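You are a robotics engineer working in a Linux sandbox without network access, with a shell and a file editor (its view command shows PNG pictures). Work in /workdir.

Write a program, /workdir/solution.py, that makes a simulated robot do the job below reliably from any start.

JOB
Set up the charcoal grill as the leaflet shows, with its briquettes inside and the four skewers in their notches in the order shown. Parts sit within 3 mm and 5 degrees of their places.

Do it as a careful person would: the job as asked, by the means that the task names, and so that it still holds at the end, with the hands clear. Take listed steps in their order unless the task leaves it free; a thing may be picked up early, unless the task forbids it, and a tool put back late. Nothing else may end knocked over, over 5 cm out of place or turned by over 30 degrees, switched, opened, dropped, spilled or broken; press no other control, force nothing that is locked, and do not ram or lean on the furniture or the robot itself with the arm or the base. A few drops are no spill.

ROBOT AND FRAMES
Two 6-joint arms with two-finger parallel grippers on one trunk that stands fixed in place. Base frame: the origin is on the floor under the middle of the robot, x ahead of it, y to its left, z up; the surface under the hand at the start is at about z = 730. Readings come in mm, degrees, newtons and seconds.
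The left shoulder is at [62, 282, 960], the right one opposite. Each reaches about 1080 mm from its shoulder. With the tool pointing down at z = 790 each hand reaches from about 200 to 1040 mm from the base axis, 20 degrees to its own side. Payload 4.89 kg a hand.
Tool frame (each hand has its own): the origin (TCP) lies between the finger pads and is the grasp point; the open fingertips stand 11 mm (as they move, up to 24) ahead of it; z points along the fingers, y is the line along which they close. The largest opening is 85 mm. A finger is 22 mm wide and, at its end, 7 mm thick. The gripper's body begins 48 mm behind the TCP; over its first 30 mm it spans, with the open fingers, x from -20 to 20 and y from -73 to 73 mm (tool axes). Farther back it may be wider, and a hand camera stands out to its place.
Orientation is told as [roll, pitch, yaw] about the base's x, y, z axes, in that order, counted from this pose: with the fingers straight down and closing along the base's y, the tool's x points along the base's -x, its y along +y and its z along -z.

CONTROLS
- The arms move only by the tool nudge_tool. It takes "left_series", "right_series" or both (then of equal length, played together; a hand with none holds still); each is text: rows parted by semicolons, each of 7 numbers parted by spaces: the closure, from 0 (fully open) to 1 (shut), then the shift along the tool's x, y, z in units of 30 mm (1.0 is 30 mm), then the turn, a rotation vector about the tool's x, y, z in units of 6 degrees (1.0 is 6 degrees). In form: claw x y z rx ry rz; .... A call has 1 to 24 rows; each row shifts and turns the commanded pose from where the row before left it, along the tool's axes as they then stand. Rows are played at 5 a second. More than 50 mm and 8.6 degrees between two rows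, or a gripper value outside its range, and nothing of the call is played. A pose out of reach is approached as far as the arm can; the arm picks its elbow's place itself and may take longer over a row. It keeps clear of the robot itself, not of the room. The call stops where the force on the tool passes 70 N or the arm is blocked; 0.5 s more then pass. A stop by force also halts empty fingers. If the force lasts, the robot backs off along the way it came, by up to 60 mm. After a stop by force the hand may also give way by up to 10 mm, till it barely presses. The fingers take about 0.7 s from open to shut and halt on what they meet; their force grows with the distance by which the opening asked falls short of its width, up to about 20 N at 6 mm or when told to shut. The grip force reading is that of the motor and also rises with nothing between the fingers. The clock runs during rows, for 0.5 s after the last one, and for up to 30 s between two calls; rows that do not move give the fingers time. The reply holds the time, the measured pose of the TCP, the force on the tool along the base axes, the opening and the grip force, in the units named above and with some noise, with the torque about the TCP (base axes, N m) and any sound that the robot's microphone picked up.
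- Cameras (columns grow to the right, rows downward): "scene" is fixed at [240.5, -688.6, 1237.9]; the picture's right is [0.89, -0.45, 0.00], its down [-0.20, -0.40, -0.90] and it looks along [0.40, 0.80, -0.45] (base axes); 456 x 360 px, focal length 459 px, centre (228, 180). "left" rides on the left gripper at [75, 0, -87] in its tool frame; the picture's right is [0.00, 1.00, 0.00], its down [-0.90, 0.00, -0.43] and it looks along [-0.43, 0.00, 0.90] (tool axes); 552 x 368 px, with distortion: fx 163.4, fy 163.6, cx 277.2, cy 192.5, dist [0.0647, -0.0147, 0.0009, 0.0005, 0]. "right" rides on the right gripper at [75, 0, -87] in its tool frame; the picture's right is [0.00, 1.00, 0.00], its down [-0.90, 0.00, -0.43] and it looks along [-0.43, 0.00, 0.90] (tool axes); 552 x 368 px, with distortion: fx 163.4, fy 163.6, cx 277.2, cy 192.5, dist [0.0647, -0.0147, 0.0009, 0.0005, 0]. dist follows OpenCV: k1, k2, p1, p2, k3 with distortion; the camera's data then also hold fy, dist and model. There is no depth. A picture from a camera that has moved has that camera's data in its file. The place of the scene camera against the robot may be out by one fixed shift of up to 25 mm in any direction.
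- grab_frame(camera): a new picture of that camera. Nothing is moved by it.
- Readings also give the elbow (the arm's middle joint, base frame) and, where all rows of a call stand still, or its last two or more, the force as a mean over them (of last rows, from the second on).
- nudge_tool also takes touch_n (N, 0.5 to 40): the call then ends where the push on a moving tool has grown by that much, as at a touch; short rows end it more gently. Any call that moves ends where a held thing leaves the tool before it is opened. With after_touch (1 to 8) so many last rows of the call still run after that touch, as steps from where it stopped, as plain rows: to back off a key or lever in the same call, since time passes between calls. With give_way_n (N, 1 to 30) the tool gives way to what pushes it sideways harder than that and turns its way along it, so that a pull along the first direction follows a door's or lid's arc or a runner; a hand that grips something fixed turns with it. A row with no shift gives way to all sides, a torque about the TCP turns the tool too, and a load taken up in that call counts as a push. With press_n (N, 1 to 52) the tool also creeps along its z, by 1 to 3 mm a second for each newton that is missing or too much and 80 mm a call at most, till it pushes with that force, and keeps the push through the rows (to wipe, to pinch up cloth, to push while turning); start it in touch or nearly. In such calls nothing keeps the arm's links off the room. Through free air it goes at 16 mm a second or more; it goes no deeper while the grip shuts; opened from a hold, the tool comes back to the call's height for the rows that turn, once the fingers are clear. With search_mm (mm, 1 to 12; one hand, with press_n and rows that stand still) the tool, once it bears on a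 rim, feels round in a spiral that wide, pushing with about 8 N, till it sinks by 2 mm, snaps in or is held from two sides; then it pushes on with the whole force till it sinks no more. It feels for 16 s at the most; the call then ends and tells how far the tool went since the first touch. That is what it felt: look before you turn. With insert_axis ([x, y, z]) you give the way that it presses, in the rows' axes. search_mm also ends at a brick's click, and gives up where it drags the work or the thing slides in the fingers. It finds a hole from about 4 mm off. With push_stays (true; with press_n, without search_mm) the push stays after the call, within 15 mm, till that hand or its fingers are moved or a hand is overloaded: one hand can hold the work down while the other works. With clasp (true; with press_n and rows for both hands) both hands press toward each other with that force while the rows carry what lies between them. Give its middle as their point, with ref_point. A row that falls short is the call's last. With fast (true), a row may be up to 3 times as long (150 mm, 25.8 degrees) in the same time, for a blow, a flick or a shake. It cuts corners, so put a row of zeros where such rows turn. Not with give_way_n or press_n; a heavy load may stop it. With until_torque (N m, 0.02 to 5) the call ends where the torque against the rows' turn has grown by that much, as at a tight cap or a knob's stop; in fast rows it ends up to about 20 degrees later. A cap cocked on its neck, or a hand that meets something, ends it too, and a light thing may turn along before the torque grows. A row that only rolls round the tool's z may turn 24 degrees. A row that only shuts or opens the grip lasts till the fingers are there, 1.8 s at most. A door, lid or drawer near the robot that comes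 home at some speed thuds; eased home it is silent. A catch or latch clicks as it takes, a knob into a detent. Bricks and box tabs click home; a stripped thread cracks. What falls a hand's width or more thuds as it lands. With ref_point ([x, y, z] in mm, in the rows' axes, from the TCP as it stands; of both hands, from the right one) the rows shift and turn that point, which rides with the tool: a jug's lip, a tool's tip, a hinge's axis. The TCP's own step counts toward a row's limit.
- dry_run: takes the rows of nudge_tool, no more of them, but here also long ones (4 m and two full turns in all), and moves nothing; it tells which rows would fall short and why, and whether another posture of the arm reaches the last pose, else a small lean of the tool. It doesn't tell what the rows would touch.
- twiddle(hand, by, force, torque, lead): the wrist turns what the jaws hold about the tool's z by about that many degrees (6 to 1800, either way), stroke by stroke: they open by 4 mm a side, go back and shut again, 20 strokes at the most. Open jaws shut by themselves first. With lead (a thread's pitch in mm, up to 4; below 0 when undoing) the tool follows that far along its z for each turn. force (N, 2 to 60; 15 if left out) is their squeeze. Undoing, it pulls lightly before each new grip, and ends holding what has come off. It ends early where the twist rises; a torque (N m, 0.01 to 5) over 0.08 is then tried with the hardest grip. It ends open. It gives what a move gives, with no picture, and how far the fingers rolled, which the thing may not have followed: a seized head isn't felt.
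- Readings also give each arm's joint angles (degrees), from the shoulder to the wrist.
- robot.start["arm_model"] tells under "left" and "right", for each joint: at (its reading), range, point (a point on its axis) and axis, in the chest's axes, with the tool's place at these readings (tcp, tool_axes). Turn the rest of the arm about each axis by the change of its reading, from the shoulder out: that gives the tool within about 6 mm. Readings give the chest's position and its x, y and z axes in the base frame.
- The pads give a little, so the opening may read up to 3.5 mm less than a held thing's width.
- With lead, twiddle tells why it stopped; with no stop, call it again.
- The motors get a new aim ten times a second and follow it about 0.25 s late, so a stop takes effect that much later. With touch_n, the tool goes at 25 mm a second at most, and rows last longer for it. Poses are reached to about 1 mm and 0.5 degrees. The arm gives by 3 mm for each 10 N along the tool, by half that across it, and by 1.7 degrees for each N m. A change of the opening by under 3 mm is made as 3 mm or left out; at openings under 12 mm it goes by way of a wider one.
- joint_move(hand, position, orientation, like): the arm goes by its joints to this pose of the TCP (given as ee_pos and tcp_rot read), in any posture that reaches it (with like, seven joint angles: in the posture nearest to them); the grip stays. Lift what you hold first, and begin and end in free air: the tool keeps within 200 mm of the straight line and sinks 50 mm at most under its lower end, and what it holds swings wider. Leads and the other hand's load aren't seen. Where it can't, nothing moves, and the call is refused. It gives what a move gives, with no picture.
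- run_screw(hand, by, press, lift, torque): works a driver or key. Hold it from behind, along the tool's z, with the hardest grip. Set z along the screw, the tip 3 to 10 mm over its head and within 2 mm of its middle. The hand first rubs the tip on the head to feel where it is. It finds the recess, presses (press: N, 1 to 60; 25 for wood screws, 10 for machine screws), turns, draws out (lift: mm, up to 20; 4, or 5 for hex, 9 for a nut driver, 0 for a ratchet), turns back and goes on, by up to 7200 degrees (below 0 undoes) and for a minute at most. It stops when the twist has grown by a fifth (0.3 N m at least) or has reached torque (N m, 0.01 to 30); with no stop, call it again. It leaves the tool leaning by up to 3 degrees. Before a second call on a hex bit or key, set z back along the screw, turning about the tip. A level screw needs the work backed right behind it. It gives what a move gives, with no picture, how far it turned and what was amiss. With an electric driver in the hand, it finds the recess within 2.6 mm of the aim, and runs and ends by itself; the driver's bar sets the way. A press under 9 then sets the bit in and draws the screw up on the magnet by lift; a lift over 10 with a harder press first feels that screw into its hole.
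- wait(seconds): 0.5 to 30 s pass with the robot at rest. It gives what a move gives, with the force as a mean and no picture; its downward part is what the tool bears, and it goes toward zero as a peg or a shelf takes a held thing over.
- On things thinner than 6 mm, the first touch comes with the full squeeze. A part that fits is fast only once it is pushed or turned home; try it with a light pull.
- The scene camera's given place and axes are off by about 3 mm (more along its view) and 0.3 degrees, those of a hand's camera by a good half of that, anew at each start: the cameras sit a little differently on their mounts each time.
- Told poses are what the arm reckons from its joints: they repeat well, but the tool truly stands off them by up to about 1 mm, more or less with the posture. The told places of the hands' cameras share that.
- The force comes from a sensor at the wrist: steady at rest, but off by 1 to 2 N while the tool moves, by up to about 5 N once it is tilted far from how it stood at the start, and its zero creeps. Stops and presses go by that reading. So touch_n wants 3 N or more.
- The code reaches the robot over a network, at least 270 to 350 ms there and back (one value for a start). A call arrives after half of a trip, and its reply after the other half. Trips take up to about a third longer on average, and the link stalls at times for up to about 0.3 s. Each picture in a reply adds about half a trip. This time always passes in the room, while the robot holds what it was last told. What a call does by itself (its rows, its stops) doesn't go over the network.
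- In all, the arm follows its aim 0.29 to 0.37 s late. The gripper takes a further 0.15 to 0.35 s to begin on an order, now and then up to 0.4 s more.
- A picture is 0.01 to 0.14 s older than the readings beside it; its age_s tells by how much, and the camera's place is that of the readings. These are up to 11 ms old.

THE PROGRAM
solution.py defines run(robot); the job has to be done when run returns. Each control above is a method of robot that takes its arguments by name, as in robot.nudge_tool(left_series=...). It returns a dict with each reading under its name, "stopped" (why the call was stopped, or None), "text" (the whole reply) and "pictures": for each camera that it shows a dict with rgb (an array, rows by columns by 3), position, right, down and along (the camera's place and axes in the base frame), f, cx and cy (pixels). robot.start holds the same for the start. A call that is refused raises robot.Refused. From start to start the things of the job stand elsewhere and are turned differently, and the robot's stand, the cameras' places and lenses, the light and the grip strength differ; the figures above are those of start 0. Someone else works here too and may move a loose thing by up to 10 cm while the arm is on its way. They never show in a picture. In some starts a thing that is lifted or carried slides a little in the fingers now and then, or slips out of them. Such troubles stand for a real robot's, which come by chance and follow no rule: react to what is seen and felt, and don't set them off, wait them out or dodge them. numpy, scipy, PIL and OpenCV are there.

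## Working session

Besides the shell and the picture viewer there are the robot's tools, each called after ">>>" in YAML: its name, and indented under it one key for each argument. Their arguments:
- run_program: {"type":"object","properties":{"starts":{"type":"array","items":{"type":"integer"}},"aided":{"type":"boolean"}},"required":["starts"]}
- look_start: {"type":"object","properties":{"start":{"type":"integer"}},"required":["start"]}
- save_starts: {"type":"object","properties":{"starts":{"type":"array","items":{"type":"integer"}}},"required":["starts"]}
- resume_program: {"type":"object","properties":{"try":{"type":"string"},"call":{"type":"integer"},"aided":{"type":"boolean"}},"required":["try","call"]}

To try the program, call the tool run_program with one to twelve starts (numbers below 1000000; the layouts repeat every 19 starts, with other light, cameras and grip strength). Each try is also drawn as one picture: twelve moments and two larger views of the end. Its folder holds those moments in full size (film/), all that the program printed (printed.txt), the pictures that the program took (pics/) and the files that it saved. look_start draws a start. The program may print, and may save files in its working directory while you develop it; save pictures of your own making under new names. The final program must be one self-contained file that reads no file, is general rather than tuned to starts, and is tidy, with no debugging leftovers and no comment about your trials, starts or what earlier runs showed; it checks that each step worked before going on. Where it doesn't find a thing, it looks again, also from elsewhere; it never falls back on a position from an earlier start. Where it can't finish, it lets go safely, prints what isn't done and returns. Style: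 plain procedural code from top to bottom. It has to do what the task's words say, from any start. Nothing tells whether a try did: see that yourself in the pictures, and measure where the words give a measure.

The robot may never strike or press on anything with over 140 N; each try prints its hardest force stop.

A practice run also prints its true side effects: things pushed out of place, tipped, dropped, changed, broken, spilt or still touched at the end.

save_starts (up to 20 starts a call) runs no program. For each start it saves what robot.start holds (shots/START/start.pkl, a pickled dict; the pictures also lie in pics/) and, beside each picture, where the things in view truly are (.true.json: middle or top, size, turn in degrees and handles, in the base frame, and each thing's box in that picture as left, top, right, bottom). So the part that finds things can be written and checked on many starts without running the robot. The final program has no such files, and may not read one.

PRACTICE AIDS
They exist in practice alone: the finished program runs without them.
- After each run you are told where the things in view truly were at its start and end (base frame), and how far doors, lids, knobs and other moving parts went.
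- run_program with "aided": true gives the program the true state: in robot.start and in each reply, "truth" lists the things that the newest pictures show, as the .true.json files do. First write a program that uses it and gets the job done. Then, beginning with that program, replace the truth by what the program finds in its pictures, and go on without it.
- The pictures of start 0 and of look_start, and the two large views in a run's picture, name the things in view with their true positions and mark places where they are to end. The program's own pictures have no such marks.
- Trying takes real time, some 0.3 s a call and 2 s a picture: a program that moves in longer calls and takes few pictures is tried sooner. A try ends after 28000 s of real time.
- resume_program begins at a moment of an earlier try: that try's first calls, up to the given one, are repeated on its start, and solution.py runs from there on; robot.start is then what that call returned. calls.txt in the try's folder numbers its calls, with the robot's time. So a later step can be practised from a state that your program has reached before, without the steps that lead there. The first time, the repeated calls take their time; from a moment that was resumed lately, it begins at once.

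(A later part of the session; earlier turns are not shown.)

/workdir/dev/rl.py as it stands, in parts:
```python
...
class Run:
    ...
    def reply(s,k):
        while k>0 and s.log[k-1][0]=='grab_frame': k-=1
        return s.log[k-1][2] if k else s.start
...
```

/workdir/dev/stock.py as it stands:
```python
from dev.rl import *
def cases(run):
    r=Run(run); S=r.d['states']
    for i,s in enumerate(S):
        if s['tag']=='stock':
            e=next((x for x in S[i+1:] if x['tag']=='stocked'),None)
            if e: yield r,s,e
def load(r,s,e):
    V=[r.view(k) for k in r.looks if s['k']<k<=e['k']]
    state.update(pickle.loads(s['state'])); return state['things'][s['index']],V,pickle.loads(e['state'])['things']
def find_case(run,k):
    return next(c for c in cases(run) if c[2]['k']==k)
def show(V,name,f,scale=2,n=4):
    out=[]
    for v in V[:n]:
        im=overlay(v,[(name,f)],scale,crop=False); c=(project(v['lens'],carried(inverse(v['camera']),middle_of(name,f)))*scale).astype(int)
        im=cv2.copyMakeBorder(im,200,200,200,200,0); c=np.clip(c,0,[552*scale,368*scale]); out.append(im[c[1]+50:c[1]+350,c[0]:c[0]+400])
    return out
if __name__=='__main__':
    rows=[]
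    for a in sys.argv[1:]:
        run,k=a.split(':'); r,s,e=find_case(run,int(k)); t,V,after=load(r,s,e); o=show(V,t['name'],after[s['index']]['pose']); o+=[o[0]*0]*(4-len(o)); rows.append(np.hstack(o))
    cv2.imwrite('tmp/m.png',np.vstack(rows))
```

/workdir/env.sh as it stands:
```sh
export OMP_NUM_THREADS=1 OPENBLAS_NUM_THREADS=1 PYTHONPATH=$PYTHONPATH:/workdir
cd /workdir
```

View /workdir/tmp/m.png

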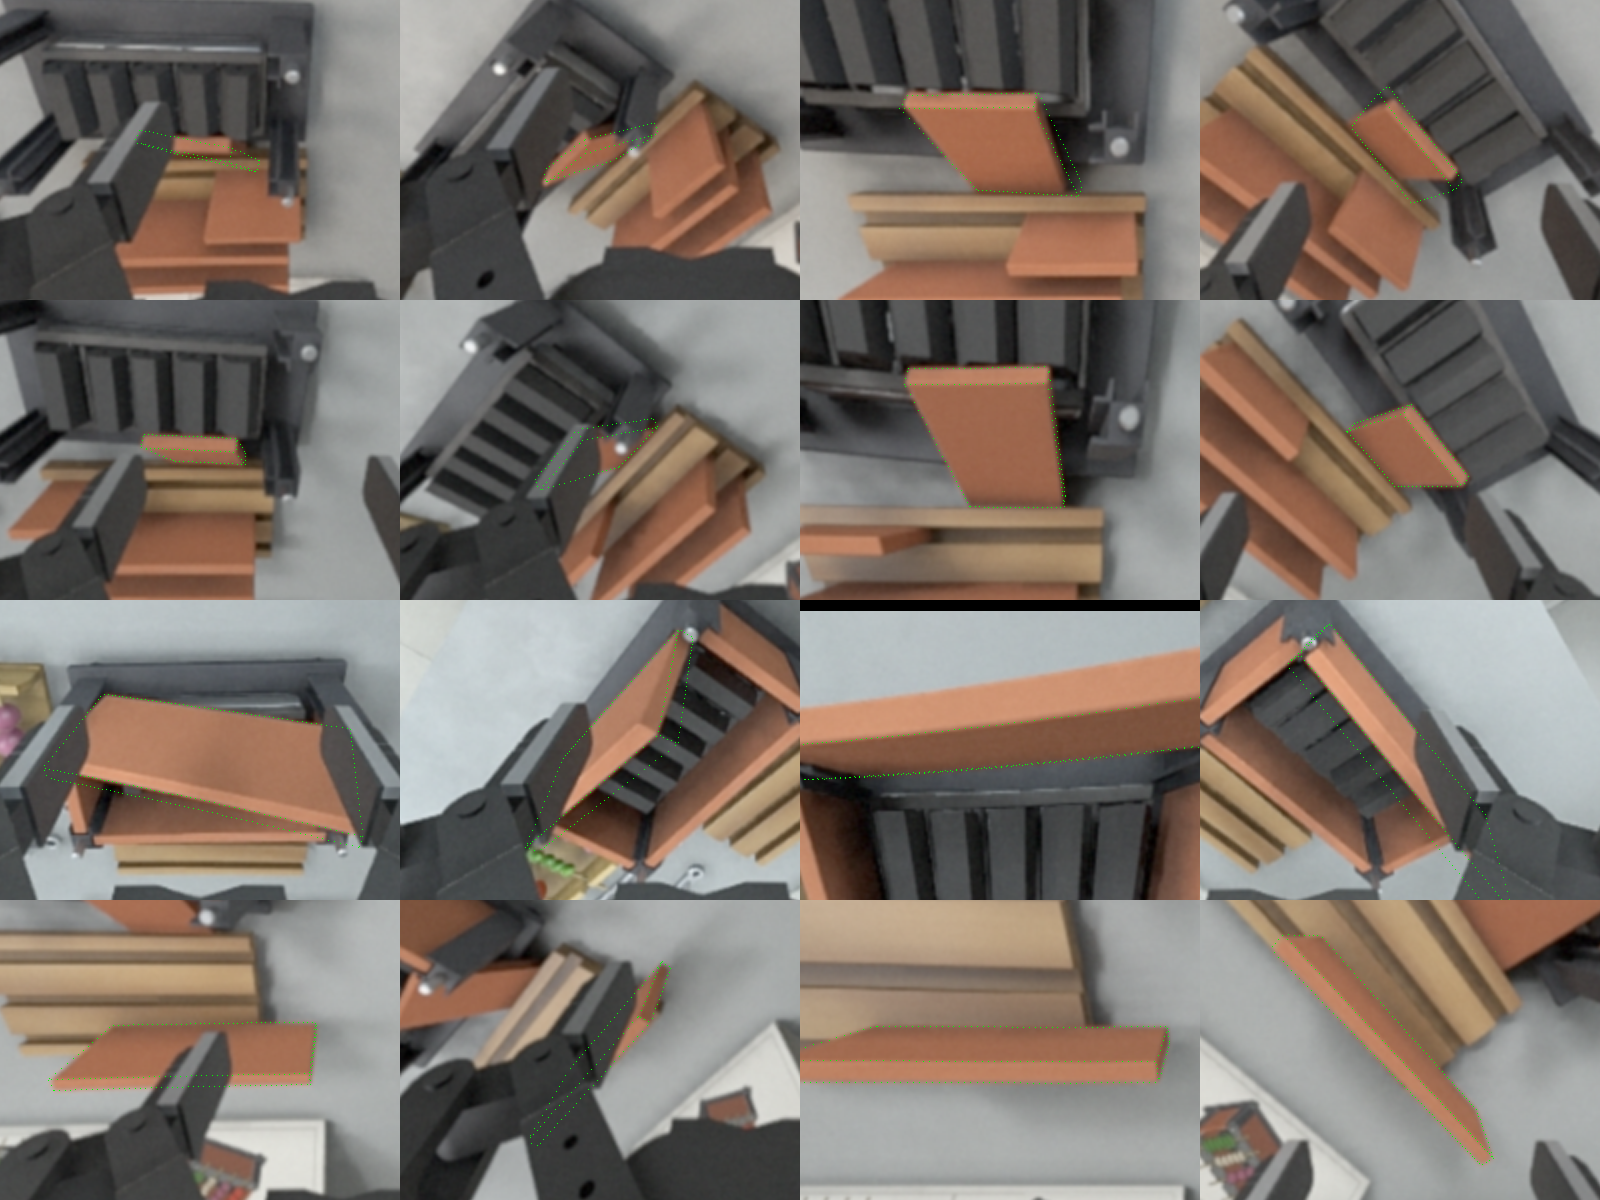

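```bash
cd /workdir && . ./env.sh && python dev/stock.py 018_start309:257 018_start309:295 018_start311:523 018_start311:355; grep -A60 "DROPPED briquette row 9" runs/018_start309/log.txt | grep -E "plan|TOUCH|insert|judge1" | cut -c1-170 | head -12; grep -h "HELD" -B0 runs/018_start301/log.txt | awk '{print $4,$5}' | uniq | head -3; python - <<'E'
from dev.rl import *
r=Run('018_start301'); seen={}
for h in r.d['held']:
    rep=r.reply(h['k']); hand=r.log[h['k']-1][1]['camera']; seen.setdefault(h['name'],[]).append(rep[hand+'_force'][2])
print({k:np.round(np.median(v),1) for k,v in seen.items()})
E
```

```text
[257 588s] ==== plan briquette [660.5 324.2 730. 0.5 3.6 177.8] left across 56 tilts 4 0 to [-31.3 -0. 0. ] 3.3
[259 600s]   judge1 briquette d [-0.3 0.2 -0.2 -0. -0. 0.2] 0.93 0.99 ERR [-0.1 0.9 -0.5] -0.0 tilt 180/3.6 
[261 602s]   judge1 briquette d [0.3 -0.1 0.2 -0. -0. 0.4] 1.00 0.99 ERR [0.2 0.7 -0.1] 0.4 tilt 180/3.6 
[274 628s]    call left {'touch_n': 9} [623.6, 96.8, 801.6] F [-0.4, 0.0, 1.5] w 55.9 TOUCH 15 
pan True
 
pan True
{'pan': np.float64(-1.6), 'grate': np.float64(-3.2), 'briquette': np.float64(-0.4), 'short wall': np.float64(-1.3), 'long wall': np.float64(-2.7), 'rail': np.float64(-1.4), 'tomato': np.float64(0.4), 'shallot': np.float64(0.6), 'garlic': np.float64(0.6), 'pepper': np.float64(0.9)}
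```

View /workdir/tmp/m.png

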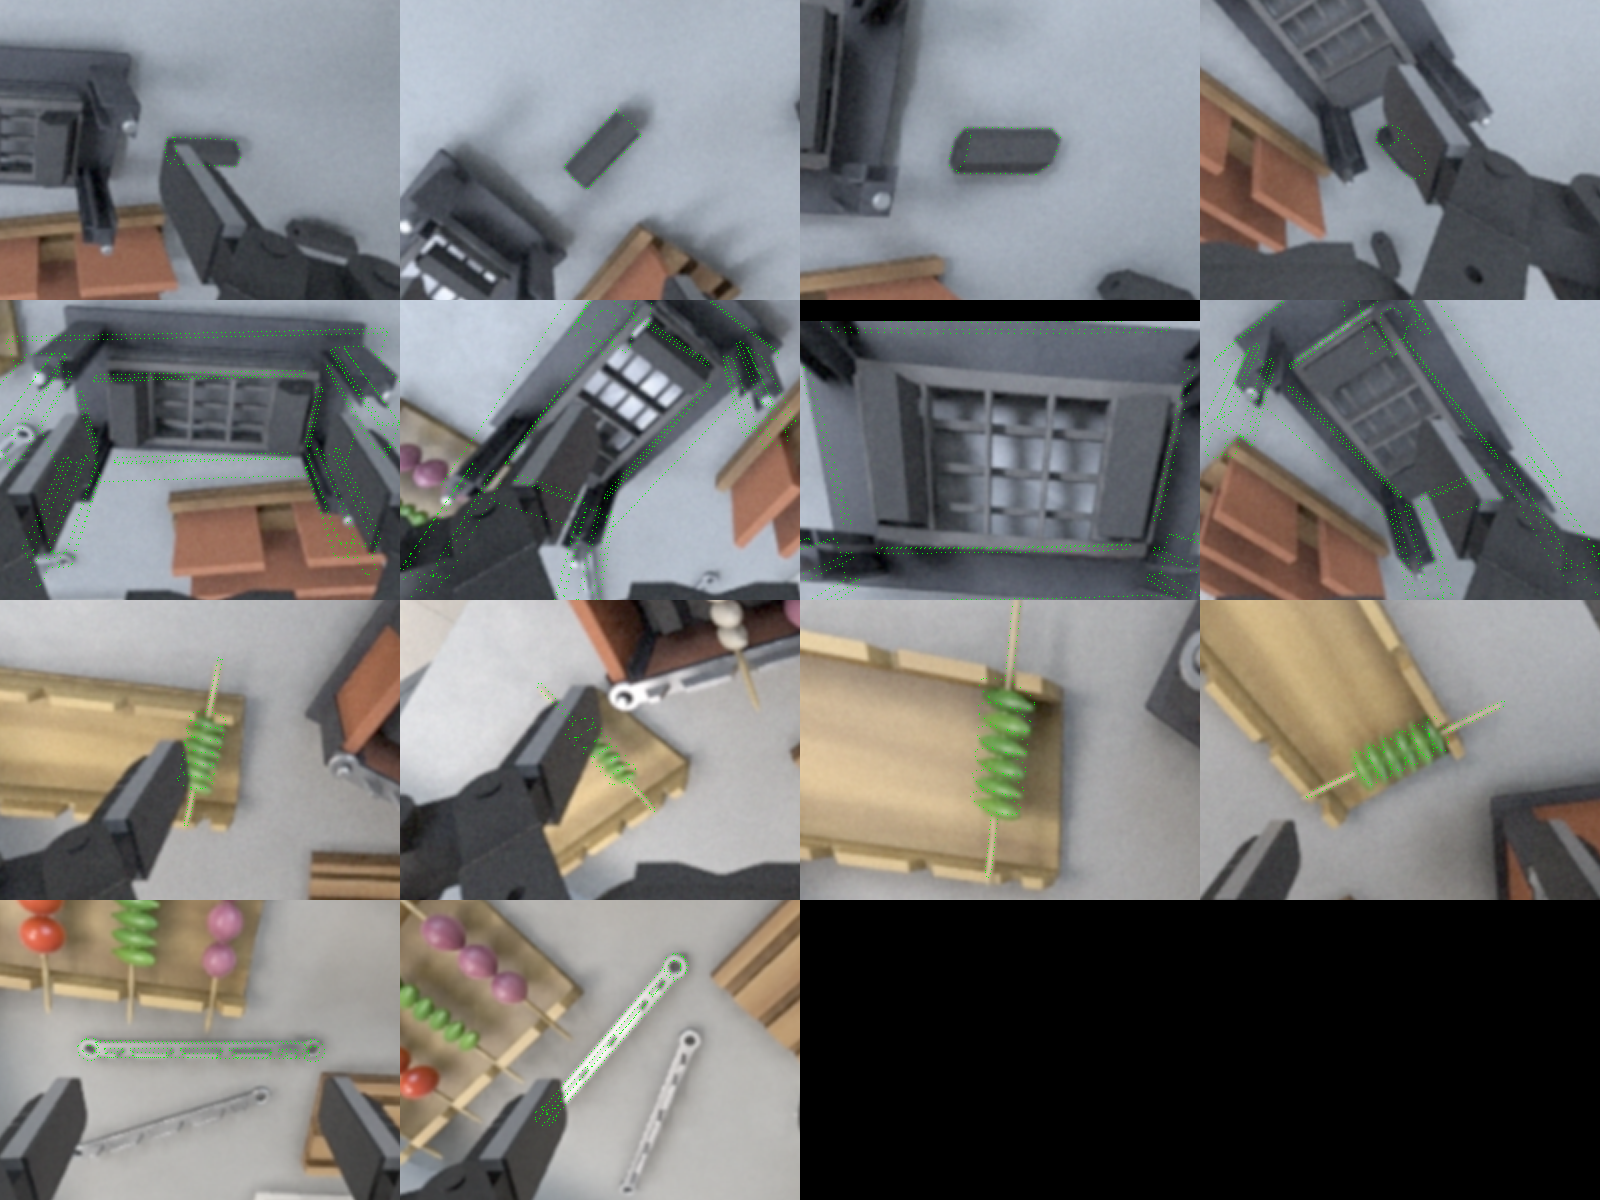

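```bash
cd /workdir && awk '/\[2(0[0-9]|[1-8][0-9]) /' runs/018_start309/log.txt | grep -E "plan|TOUCH|insert|judge1|HELD|fit base|DROP|let go" | sed 's/ [0-9]*s\]/]/' | cut -c1-150 | head -40
```

```text
[200]    call left {'touch_n': 5} [621.4, 66.1, 798.4] F [-0.1, -0.7, 1.8] w 55.9 TOUCH 14 
[200]  let go at [-61.7 -0.3 43.7 -0.1 -0.2 -179.9] F [-0.1, -0.7, 1.8]
[203]  insert -> in
[204]     fit base d [0. -0.1 -1.8 -0.1 -0.1 0. ] 0.77 ERR [-0.9 -0.1 -1.2] -0.3 tilt 0/0.1
[204]   judge1 briquette d [-0.4 -0.2 2.5 0. -2. 0.5] 0.70 0.84 ERR [0.6 -0.7 0.5] 0.2 tilt 0/1.9 
[204] ==== plan briquette [652.5 538.7 730.2 0. 0. -71.2] left across 56 tilts 40 40 to [31.3 0. 180. ] 7.8
[206]   judge1 briquette d [0.4 -0.9 -0. -0. 0. -0.1] 1.00 0.94 ERR [0.8 -0.5 -0.3] -0.3 tilt 0/0.0 
[208]   judge1 briquette d [0.5 -0.2 -0.5 -0. 0. 0.3] 1.00 0.89 ERR [1.3 -0.8 -0.8] -0.0 tilt 0/0.0 
[214]   HELD briquette True d [-0.4 0. -0.3 0. -0. 0. ] w 55.9 F 35.3 nominal ERR [2.1 -0.4 -0. ] -0.2 tilt 0/0.1
[216]   HELD briquette True d [-0.4 -0. 0. 0. 0. -0. ] w 55.9 F 35.6 nominal ERR [1.2 -0.3 -0.7] -0.1 tilt 1/0.5
[216]     fit base d [0.1 0.5 -1.3 0. 0.1 0.1] 0.78 ERR [-0.6 0.3 -0.7] -0.2 tilt 0/0.1
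[219]   HELD briquette True d [0.5 0. 0.1 0. -0. 0. ] w 55.9 F 35.8 nominal ERR [1.3 -1.1 2.9] -0.1 tilt 4/0.3
[219]     fit base d [-0.7 -0. -1.4 0. 0.3 0. ] 0.74 ERR [-1.1 0.3 -0.8] -0.2 tilt 0/0.3
[221]    call left {'touch_n': 5} [626.4, 149.3, 806.3] F [0.5, -2.4, 3.6] w 55.9 TOUCH 11 
[223]   HELD briquette True d [0.4 0. -0. 0. -0. -0. ] w 55.9 F 35.3 nominal ERR [1.3 -0.6 2.6] -0.2 tilt 4/0.2
[223]     fit base d [0.2 -0.3 -1.5 0. 0.2 0. ] 0.79 ERR [-1.1 0. -0.9] -0.1 tilt 0/0.2
[225]   HELD briquette False d [0.4 0. -0. 0. -0. 0. ] w 55.9 F 36.0 nominal ERR [1.3 -0.6 2.6] -0.1 tilt 4/0.3
[225]     fit base d [-0. 0. -1.5 0. 0.1 -0. ] 0.82 ERR [-1.1 0. -0.9] -0.1 tilt 0/0.1
[227]    call left {'touch_n': 7} [627.2, 148.5, 806.2] F [0.3, -2.0, 3.2] w 55.9 TOUCH 13 
[228]  insert -> blocked
[231]    call left {'touch_n': 6} [656.0, 528.5, 764.2] F [0.8, -2.8, 3.6] w 55.9 TOUCH 11 
[231]  let go at [412. -5.3 6.7 -0.1 0.3 -158. ] F [0.8, -2.8, 3.6]
[234] ==== plan briquette [651.7 537.6 729.5 -0. 0. -71. ] left across 56 tilts 40 40 to [31.3 -0. 180. ] 7.8
[236]   judge1 briquette d [0.9 0.6 -0.1 -0. 0. -0.3] 1.00 0.94 ERR [0.9 -0.8 -0.9] -0.4 tilt 0/0.0 
[238]   judge1 briquette d [-0.2 -0. -0. 0. 0. 0.2] 1.00 0.88 ERR [0.7 -0.8 -0.9] -0.1 tilt 0/0.0 
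[244]   HELD briquette True d [-0.2 -0. -0.4 -0. -0. -0. ] w 55.9 F 36.0 nominal ERR [1.2 -0.7 -0.4] -0.2 tilt 0/0.1
[245] !! DROPPED briquette row 9 [626.8, 170.6, 889.2]
[245]  let go at [53.8 0.7 130.3 0. -0.3 -178.7] F [0.4, -2.0, 1.6]
[257] ==== plan briquette [660.5 324.2 730. 0.5 3.6 177.8] left across 56 tilts 4 0 to [-31.3 -0. 0. ] 3.3
[259]   judge1 briquette d [-0.3 0.2 -0.2 -0. -0. 0.2] 0.93 0.99 ERR [-0.1 0.9 -0.5] -0.0 tilt 180/3.6 
[261]   judge1 briquette d [0.3 -0.1 0.2 -0. -0. 0.4] 1.00 0.99 ERR [0.2 0.7 -0.1] 0.4 tilt 180/3.6 
[267]   HELD briquette True d [0.5 -0. 0.1 -0. -0.2 -0. ] w 55.9 F 35.6 nominal ERR [-0.1 0.4 0.7] -0.7 tilt 180/3.5
[269]   HELD briquette True d [0.5 -0. 0.2 -0. -0.2 -0. ] w 55.9 F 35.5 nominal ERR [-1.5 1.1 0.6] 0.1 tilt 177/0.4
[269]     fit base d [0.4 0.2 -1.3 -0. -0.1 -0.2] 0.79 ERR [-0.9 0.2 -0.7] -0.3 tilt 0/0.1
[272]   HELD briquette True d [1.2 -0. -0.5 -0.1 0.1 -0.1] w 55.9 F 36.0 nominal ERR [-1.3 0.6 2.6] -0.4 tilt 178/0.3
[272]     fit base d [-0.5 -0.1 -1.3 -0.2 0.5 0. ] 0.85 ERR [-0.9 0.2 -0.7] -0.3 tilt 0/0.5
[274]    call left {'touch_n': 9} [623.6, 96.8, 801.6] F [-0.4, 0.0, 1.5] w 55.9 TOUCH 15 
[276]   HELD briquette False d [-0.8 0. 0.5 0. -0. 0. ] w 55.9 F 35.9 nominal ERR [-1. 0.3 2.3] -0.4 tilt 178/0.4
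[276]     fit base d [1.2 0.2 -1.3 -0.5 0.2 0.3] 0.79 ERR [-0. 0.7 -0.7] 0.0 tilt 0/0.6
[278]   HELD briquette True d [1.2 -0. -0.5 -0. 0.1 -0. ] w 55.9 F 35.7 nominal ERR [-0.9 0.3 2.2] 0.1 tilt 178/0.4
```

```bash
cd /workdir && cat env.sh build.sh && wc -l src/*.py && cat src/a_head.py src/b_parts.py
```

```text
export OMP_NUM_THREADS=1 OPENBLAS_NUM_THREADS=1 PYTHONPATH=$PYTHONPATH:/workdir
cd /workdir
#!/bin/sh
cd /workdir; cat src/[a-y]_*.py > core.py
if [ "$1" = final ]; then cp core.py solution.py; else cat core.py dev/harness.py > solution.py; fi
python -c "import ast;ast.parse(open('/workdir/solution.py').read())"; wc -l core.py
  134 src/a_head.py
  113 src/b_parts.py
   76 src/c_camera.py
  137 src/d_fit.py
  138 src/e_search.py
  106 src/e_tumble.py
  193 src/f_motion.py
   72 src/g_task.py
   64 src/g_update.py
  144 src/h_plan.py
  210 src/i_act.py
 1387 total
"""Sets up the charcoal grill as its leaflet shows.

Lengths are in mm and angles in degrees. Poses are 4 x 4 matrices. A hand's frame has its origin at the TCP, z pointing
from the fingertips to the wrist and y along the closing line. A part's frame lies in the middle of its underside.
"""
from functools import cache
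from itertools import product

import cv2
import numpy as np
from scipy.spatial import ConvexHull
from scipy.spatial.transform import Rotation

TABLE = 730.0
TABLE_DEPTH, TABLE_WIDTH = 714.0, 968.0
SIDE = {'left': 1, 'right': -1}
FULL_OPENING = 85.0

state = {}


class Trouble(Exception):
    """Something that keeps the job from being finished."""


class Slipped(Exception):
    """The held part has left the fingers."""


# ---------------------------------------------------------------- poses and convex solids

def pose(x=0.0, y=0.0, z=0.0, yaw=0.0, pitch=0.0, roll=0.0):
    result = np.eye(4)
    result[:3, :3] = Rotation.from_euler('xyz', [roll, pitch, yaw], degrees=True).as_matrix()
    result[:3, 3] = x, y, z
    return result


def nudged(frame, change):
    """The frame shifted by change[:3] and turned by the rotation vector change[3:], both in its own axes."""
    step = np.eye(4)
    step[:3, :3] = cv2.Rodrigues(np.radians(np.asarray(change[3:], float)))[0]
    step[:3, 3] = change[:3]
    return frame @ step


def change_between(first, second):
    step = inverse(first) @ second
    return np.r_[step[:3, 3], Rotation.from_matrix(step[:3, :3]).as_rotvec(degrees=True)]


def inverse(frame):
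    return np.linalg.inv(frame)


def carried(frame, points):
    return np.asarray(points, float) @ frame[:3, :3].T + frame[:3, 3]


def raised(frame, height):
    return pose(z=height) @ frame


def yaw_of(frame):
    return np.degrees(np.arctan2(frame[1, 0], frame[0, 0]))


def tilt_of(frame):
    return np.degrees(np.arccos(np.clip(frame[2, 2], -1, 1)))


def unit(vectors):
    return vectors / np.maximum(np.linalg.norm(vectors, axis=-1, keepdims=True), 1e-9)


def solid(corners, shade=0):
    """The convex hull of the corners, with its face planes and its edges as (corner, corner, face, face).

    The shade is 1 if it always shows brighter than what lies round it, and -1 if darker.
    """
    corners = np.asarray(corners, float)
    hull = ConvexHull(corners)
    same = (hull.equations[:, :3] @ hull.equations[:, :3].T > 0.99999).argmax(1)
    kept, face = np.unique(same, return_inverse=True)
    edges = [(*np.delete(hull.simplices[i], j), face[i], face[n])
             for i, neighbours in enumerate(hull.neighbors) for j, n in enumerate(neighbours)
             if n > i and face[n] != face[i]]
    return {'corners': corners, 'planes': hull.equations[kept], 'edges': np.array(edges), 'shade': shade}


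def slab(x0, x1, y0, y1, z):
    return [[x, y, z] for x in (x0, x1) for y in (y0, y1)]


def ring(x, y, radius, z, sides=12):
    return [[x + radius * np.cos(a), y + radius * np.sin(a), z] for a in np.arange(sides) * 2 * np.pi / sides]


def box(x0, x1, y0, y1, z0, z1):
    return solid(slab(x0, x1, y0, y1, z0) + slab(x0, x1, y0, y1, z1))


def mirrored(solids, x=False, y=False):
    signs = [[a, b, 1] for a in ((1, -1) if x else (1,)) for b in ((1, -1) if y else (1,))]
    return [solid(each['corners'] * sign, each['shade']) for each in solids for sign in signs]


def placed(frame, solids):
    back = inverse(frame)
    return [dict(each, corners=carried(frame, each['corners']), planes=each['planes'] @ back) for each in solids]


def first_hit(solids, origin, directions):
    """How far each ray, given by a unit vector, goes before it enters one of the solids."""
    nearest = np.full(len(directions), np.inf)
    for each in solids:
        planes, towards = each['planes'], unit(each['corners'] - origin)
        middle = unit(towards.sum(0))
        cone = (towards @ middle).min()
        near = np.flatnonzero(directions @ middle >= (cone if cone > 0 else -1))
        slope = directions[near] @ planes[:, :3].T
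        reach = -(planes[:, :3] @ origin + planes[:, 3]) / np.where(slope == 0, 1e-12, slope)
        enter = np.where(slope < 0, reach, -np.inf).max(1)
        leave = np.where(slope >= 0, reach, np.inf).min(1)
        nearest[near] = np.minimum(nearest[near], np.where((enter < leave) & (enter > 0), enter, np.inf))
    return nearest


def clearance(balls, solids):
    """The least gap between the balls, given as rows of (x, y, z, radius), and the solids."""
    gaps = [((balls[:, :3] @ each['planes'][:, :3].T + each['planes'][:, 3]).max(1) - balls[:, 3]).min()
            for each in solids]
    return min(gaps, default=np.inf)


# ---------------------------------------------------------------- the things on the table

def kind(solids, colour, spread, alike=((0, 0),), lying=((0, 0),), turns=(0, 180), rolls=(0,)):
    """A model. Its colour is (brightness, red over green, green over blue), as logarithms against the table's.

    alike: the (pitch, roll) that leave its looks unchanged; lying: those in which it can lie, the best first;
    turns: the yaws in which it may sit in its place; rolls: those that don't matter, though they change its looks.
    """
    corners = np.vstack([each['corners'] for each in solids])
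    middle = (corners.min(0) + corners.max(0)) / 2
    attitudes = [pose(0, 0, 0, 0, *angles) @ pose(*-middle) for angles in lying]
    return {'solids': solids, 'corners': corners, 'hull': solid(corners), 'middle': middle, 'colour': np.array(colour),
            'spread': np.array(spread), 'holes': [each for each in solids if each['shade'] < 0],
            'turns': [pose(yaw=turn) for turn in turns], 'rolls': [pose(roll=roll) for roll in rolls],
            'symmetries': [pose(*middle, yaw, *angles) @ pose(*-middle) for yaw in (0, 180) for angles in alike],
            'rests': [raised(each, TABLE - carried(each, corners)[:, 2].min()) for each in attitudes]}


def base_solids():
    def cheek(x0, x1, y0, y1, top):
        return solid(slab(x0, x1, y0, y1, 20) + slab(x0, x1, y0, y1, 87.5) + slab(*top, 90.3))

    post = [box(92.8, 108.66, 42.64, 58.53, 20, 90.3),
            solid(ring(100.1, 50, 4, 90.3) + ring(100.1, 50, 4, 102.1) + ring(100.1, 50, 2.83, 103.2)),
            cheek(85.2, 92.8, 55.67, 58.53, (85.2, 92.8, 57.15, 58.53)),
            cheek(85.2, 92.8, 41.65, 44.5, (85.2, 92.8, 41.65, 43.03)),
            cheek(105.8, 108.66, 35.2, 42.64, (107.28, 108.66, 35.2, 42.64)),
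            cheek(91.64, 94.5, 35.2, 42.64, (91.64, 93.02, 35.2, 42.64))]
    return ([box(-118, 118, -68, 68, 14, 20)] + mirrored(post, x=True, y=True)
            + mirrored([box(-70, 70, 39.3, 41.3, 20, 24.6)], y=True)
            + mirrored([box(81.5, 83.5, -28, 28, 20, 24.6)], x=True)
            + mirrored([solid(ring(100, 51, 10, 0, 8) + ring(100, 51, 10, 14, 8))], x=True, y=True))


def pan_solids():
    rim = [(-1.1, 16.9), (-0.6, 17.9), (0.6, 17.9), (1.1, 16.9), (0, 15.8)]
    return ([solid(slab(-75.5, 75.5, -33.5, 33.5, 1.9) + slab(-75, 75, -33, 33, 0), 1)]
            + mirrored([solid([[x, 37 + y, z] for x in (-75, 75) for y, z in rim], 1)], y=True)
            + mirrored([solid([[79 + x, y, z] for y in (-33, 33) for x, z in rim], 1)], x=True))


def grate_solids():
    return (mirrored([box(-79.3, 79.3, 30.7, 37.1, 6.5, 14.9)], y=True)
            + [box(x - 1.35, x + 1.35, -30.7, 30.7, 6.5, 19.9) for x in np.arange(-2.5, 3) * 31.3]
            + [box(-78, 78, y - 1.75, y + 1.75, 6.5, 10.2) for y in (-18, 0, 18)]
            + mirrored([box(67.5, 72.5, 28, 33, 0, 6.5)], x=True, y=True))


def briquette_solids():
    return [solid([[x, y, 11.7 + z] for x, z, _ in ring(0, 0, 13.5, 0, 6) for y in (-28, 28)])]


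def rail_solids():
    teeth = [(x - 18.9, x + 18.9, x - 14.1, x + 14.1) for x in (-44, 0, 44)]
    teeth += [(69.2, 85.8, 74, 81.1), (-85.8, -69.2, -81.1, -74)]
    return ([box(-93.1, 93.1, -6.9, 6.9, 0, 5.8)]
            + mirrored([solid(ring(100, 0, 9.8, 0, 16) + ring(100, 0, 9.8, 5.8, 16))], x=True)
            + mirrored([solid(ring(100, 0, 5, 5.7) + ring(100, 0, 5, 5.85), -1)], x=True)
            + [solid(slab(a, b, -1.9, 1.9, 5.8) + slab(c, d, -1.9, 1.9, 18)) for a, b, c, d in teeth])


def skewer_solids(pieces, pitch, along, across, high):
    """A stick along x, its point towards +x, with its food. The frame lies on the stick's axis."""
    stick = solid([[x, y, z] for y, z, _ in ring(0, 0, 2, 0, 10) for x in (-85, 78)] + [[85, 0, 0]])
    ball = np.array([[np.sin(a), y, z] for a in np.radians(np.arange(-78, 79, 26))
                     for y, z, _ in ring(0, 0, np.cos(a), 0, 14)])
    return [stick] + [solid(ball * [along, across, high] + [(i - (pieces - 1) / 2) * pitch, 0, 0]) for i in range(pieces)]


def rack_solids():
    return [box(-110, 110, -58, 58, 0, 8)] + mirrored([box(-110, 110, 6, 34, 8, 17.5), box(-110, 110, 46, 58, 8, 17.5)], y=True)


def tray_solids():
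    teeth = [(x - 31, x + 31, x - 21, x + 21) for x in (-62, 0, 62)] + [(93, 111, 103, 111), (-111, -93, -111, -103)]
    side = [box(-111, 111, 56, 64, 6, 25)] + [solid(slab(a, b, 56, 64, 25) + slab(c, d, 56, 64, 37)) for a, b, c, d in teeth]
    return [box(-111, 111, -64, 64, 0, 6)] + mirrored(side, y=True)


DARK, METAL = ((-1.05, 0.01, -0.02), (0.6, 0.1, 0.1)), ((0, 0, -0.02), (9, 0.08, 0.08))
CLAY, PAPER = ((-0.7, 0.52, 0.32), (0.9, 0.1, 0.13)), ((0.35, 0.02, 0.05), (0.3, 0.08, 0.08))
WALL = {'alike': [(0, 0), (0, 180)], 'lying': [(0, 0), (90, 0), (0, 90)]}
SKEWER = {'alike': [(0, roll) for roll in range(0, 360, 2)], 'turns': (0,)}
KINDS = {
    'base': kind(base_solids(), *DARK),
    'pan': kind(pan_solids(), *METAL, lying=[(0, 0), (0, 180)]),
    'grate': kind(grate_solids(), *DARK, lying=[(0, 0), (0, 180)]),
    'briquette': kind(briquette_solids(), (-1.2, 0.01, 0), (0.55, 0.1, 0.1),
                      alike=[(pitch, 0) for pitch in range(0, 360, 60)], lying=[(0, 0), (0, 90)]),
    'short wall': kind([box(-41.5, 41.5, -5, 5, 0, 70)], *CLAY, **WALL),
    'long wall': kind([box(-91.5, 91.5, -5, 5, 0, 70)], *CLAY, **WALL),
    'rail': kind(rail_solids(), *METAL, lying=[(0, 0), (0, 123), (0, 90)]),
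    'tomato': kind(skewer_solids(3, 25.7, 12.9, 14.6, 14.6), (-0.5, 0.95, 0.47), (0.7, 0.28, 0.3), **SKEWER),
    'shallot': kind(skewer_solids(3, 26, 12.8, 12.6, 12.4), (-0.3, 0.5, -0.18), (0.7, 0.15, 0.18), **SKEWER),
    'garlic': kind(skewer_solids(5, 15, 7.7, 7.8, 7.8), (0.2, 0.1, 0.14), (0.55, 0.06, 0.09), **SKEWER),
    'pepper': kind(skewer_solids(6, 12.4, 6.1, 15.6, 6.6), (-0.5, -0.35, 0.8), (0.7, 0.2, 0.3), **SKEWER,
                   rolls=(0, 45, 90, 135)),
    'rack': kind(rack_solids(), (-0.8, 0.28, 0.3), (0.8, 0.1, 0.14)),
    'tray': kind(tray_solids(), (-0.4, 0.2, 0.4), (0.7, 0.07, 0.16)),
    'leaflet foot': kind([solid(slab(0, 20, -210, 210, 1) + slab(20, 21, -210, 210, 35))], *PAPER),
    'leaflet': kind([solid(slab(0, 200, -210, 210, 0) + slab(147, 155, -210, 210, 267))], *PAPER),
}
WALL_SLOTS = [('short wall', pose(-60, -40, 8)), ('short wall', pose(60, -40, 8)),
              ('long wall', pose(0, 0, 8)), ('long wall', pose(0, 40, 8))]
KINDS['full rack'] = kind(rack_solids() + [placed(slot, KINDS[name]['solids'])[0] for name, slot in WALL_SLOTS],
                          (-0.7, 0.42, 0.31), (0.9, 0.18, 0.13))
SKEWERS = ('tomato', 'shallot', 'garlic', 'pepper')
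HOLDER = {'short wall': 'rack', 'long wall': 'rack', **{name: 'tray' for name in SKEWERS}}
HEIGHT_IN = {'rack': 8.0, 'tray': 28.0, None: 0.0}
COUNTS = {'leaflet foot': 1, 'base': 1, **{name: 1 for name in SKEWERS}, 'tray': 1, 'full rack': 1,
          'grate': 1, 'briquette': 5, 'pan': 1, 'rail': 2}
```

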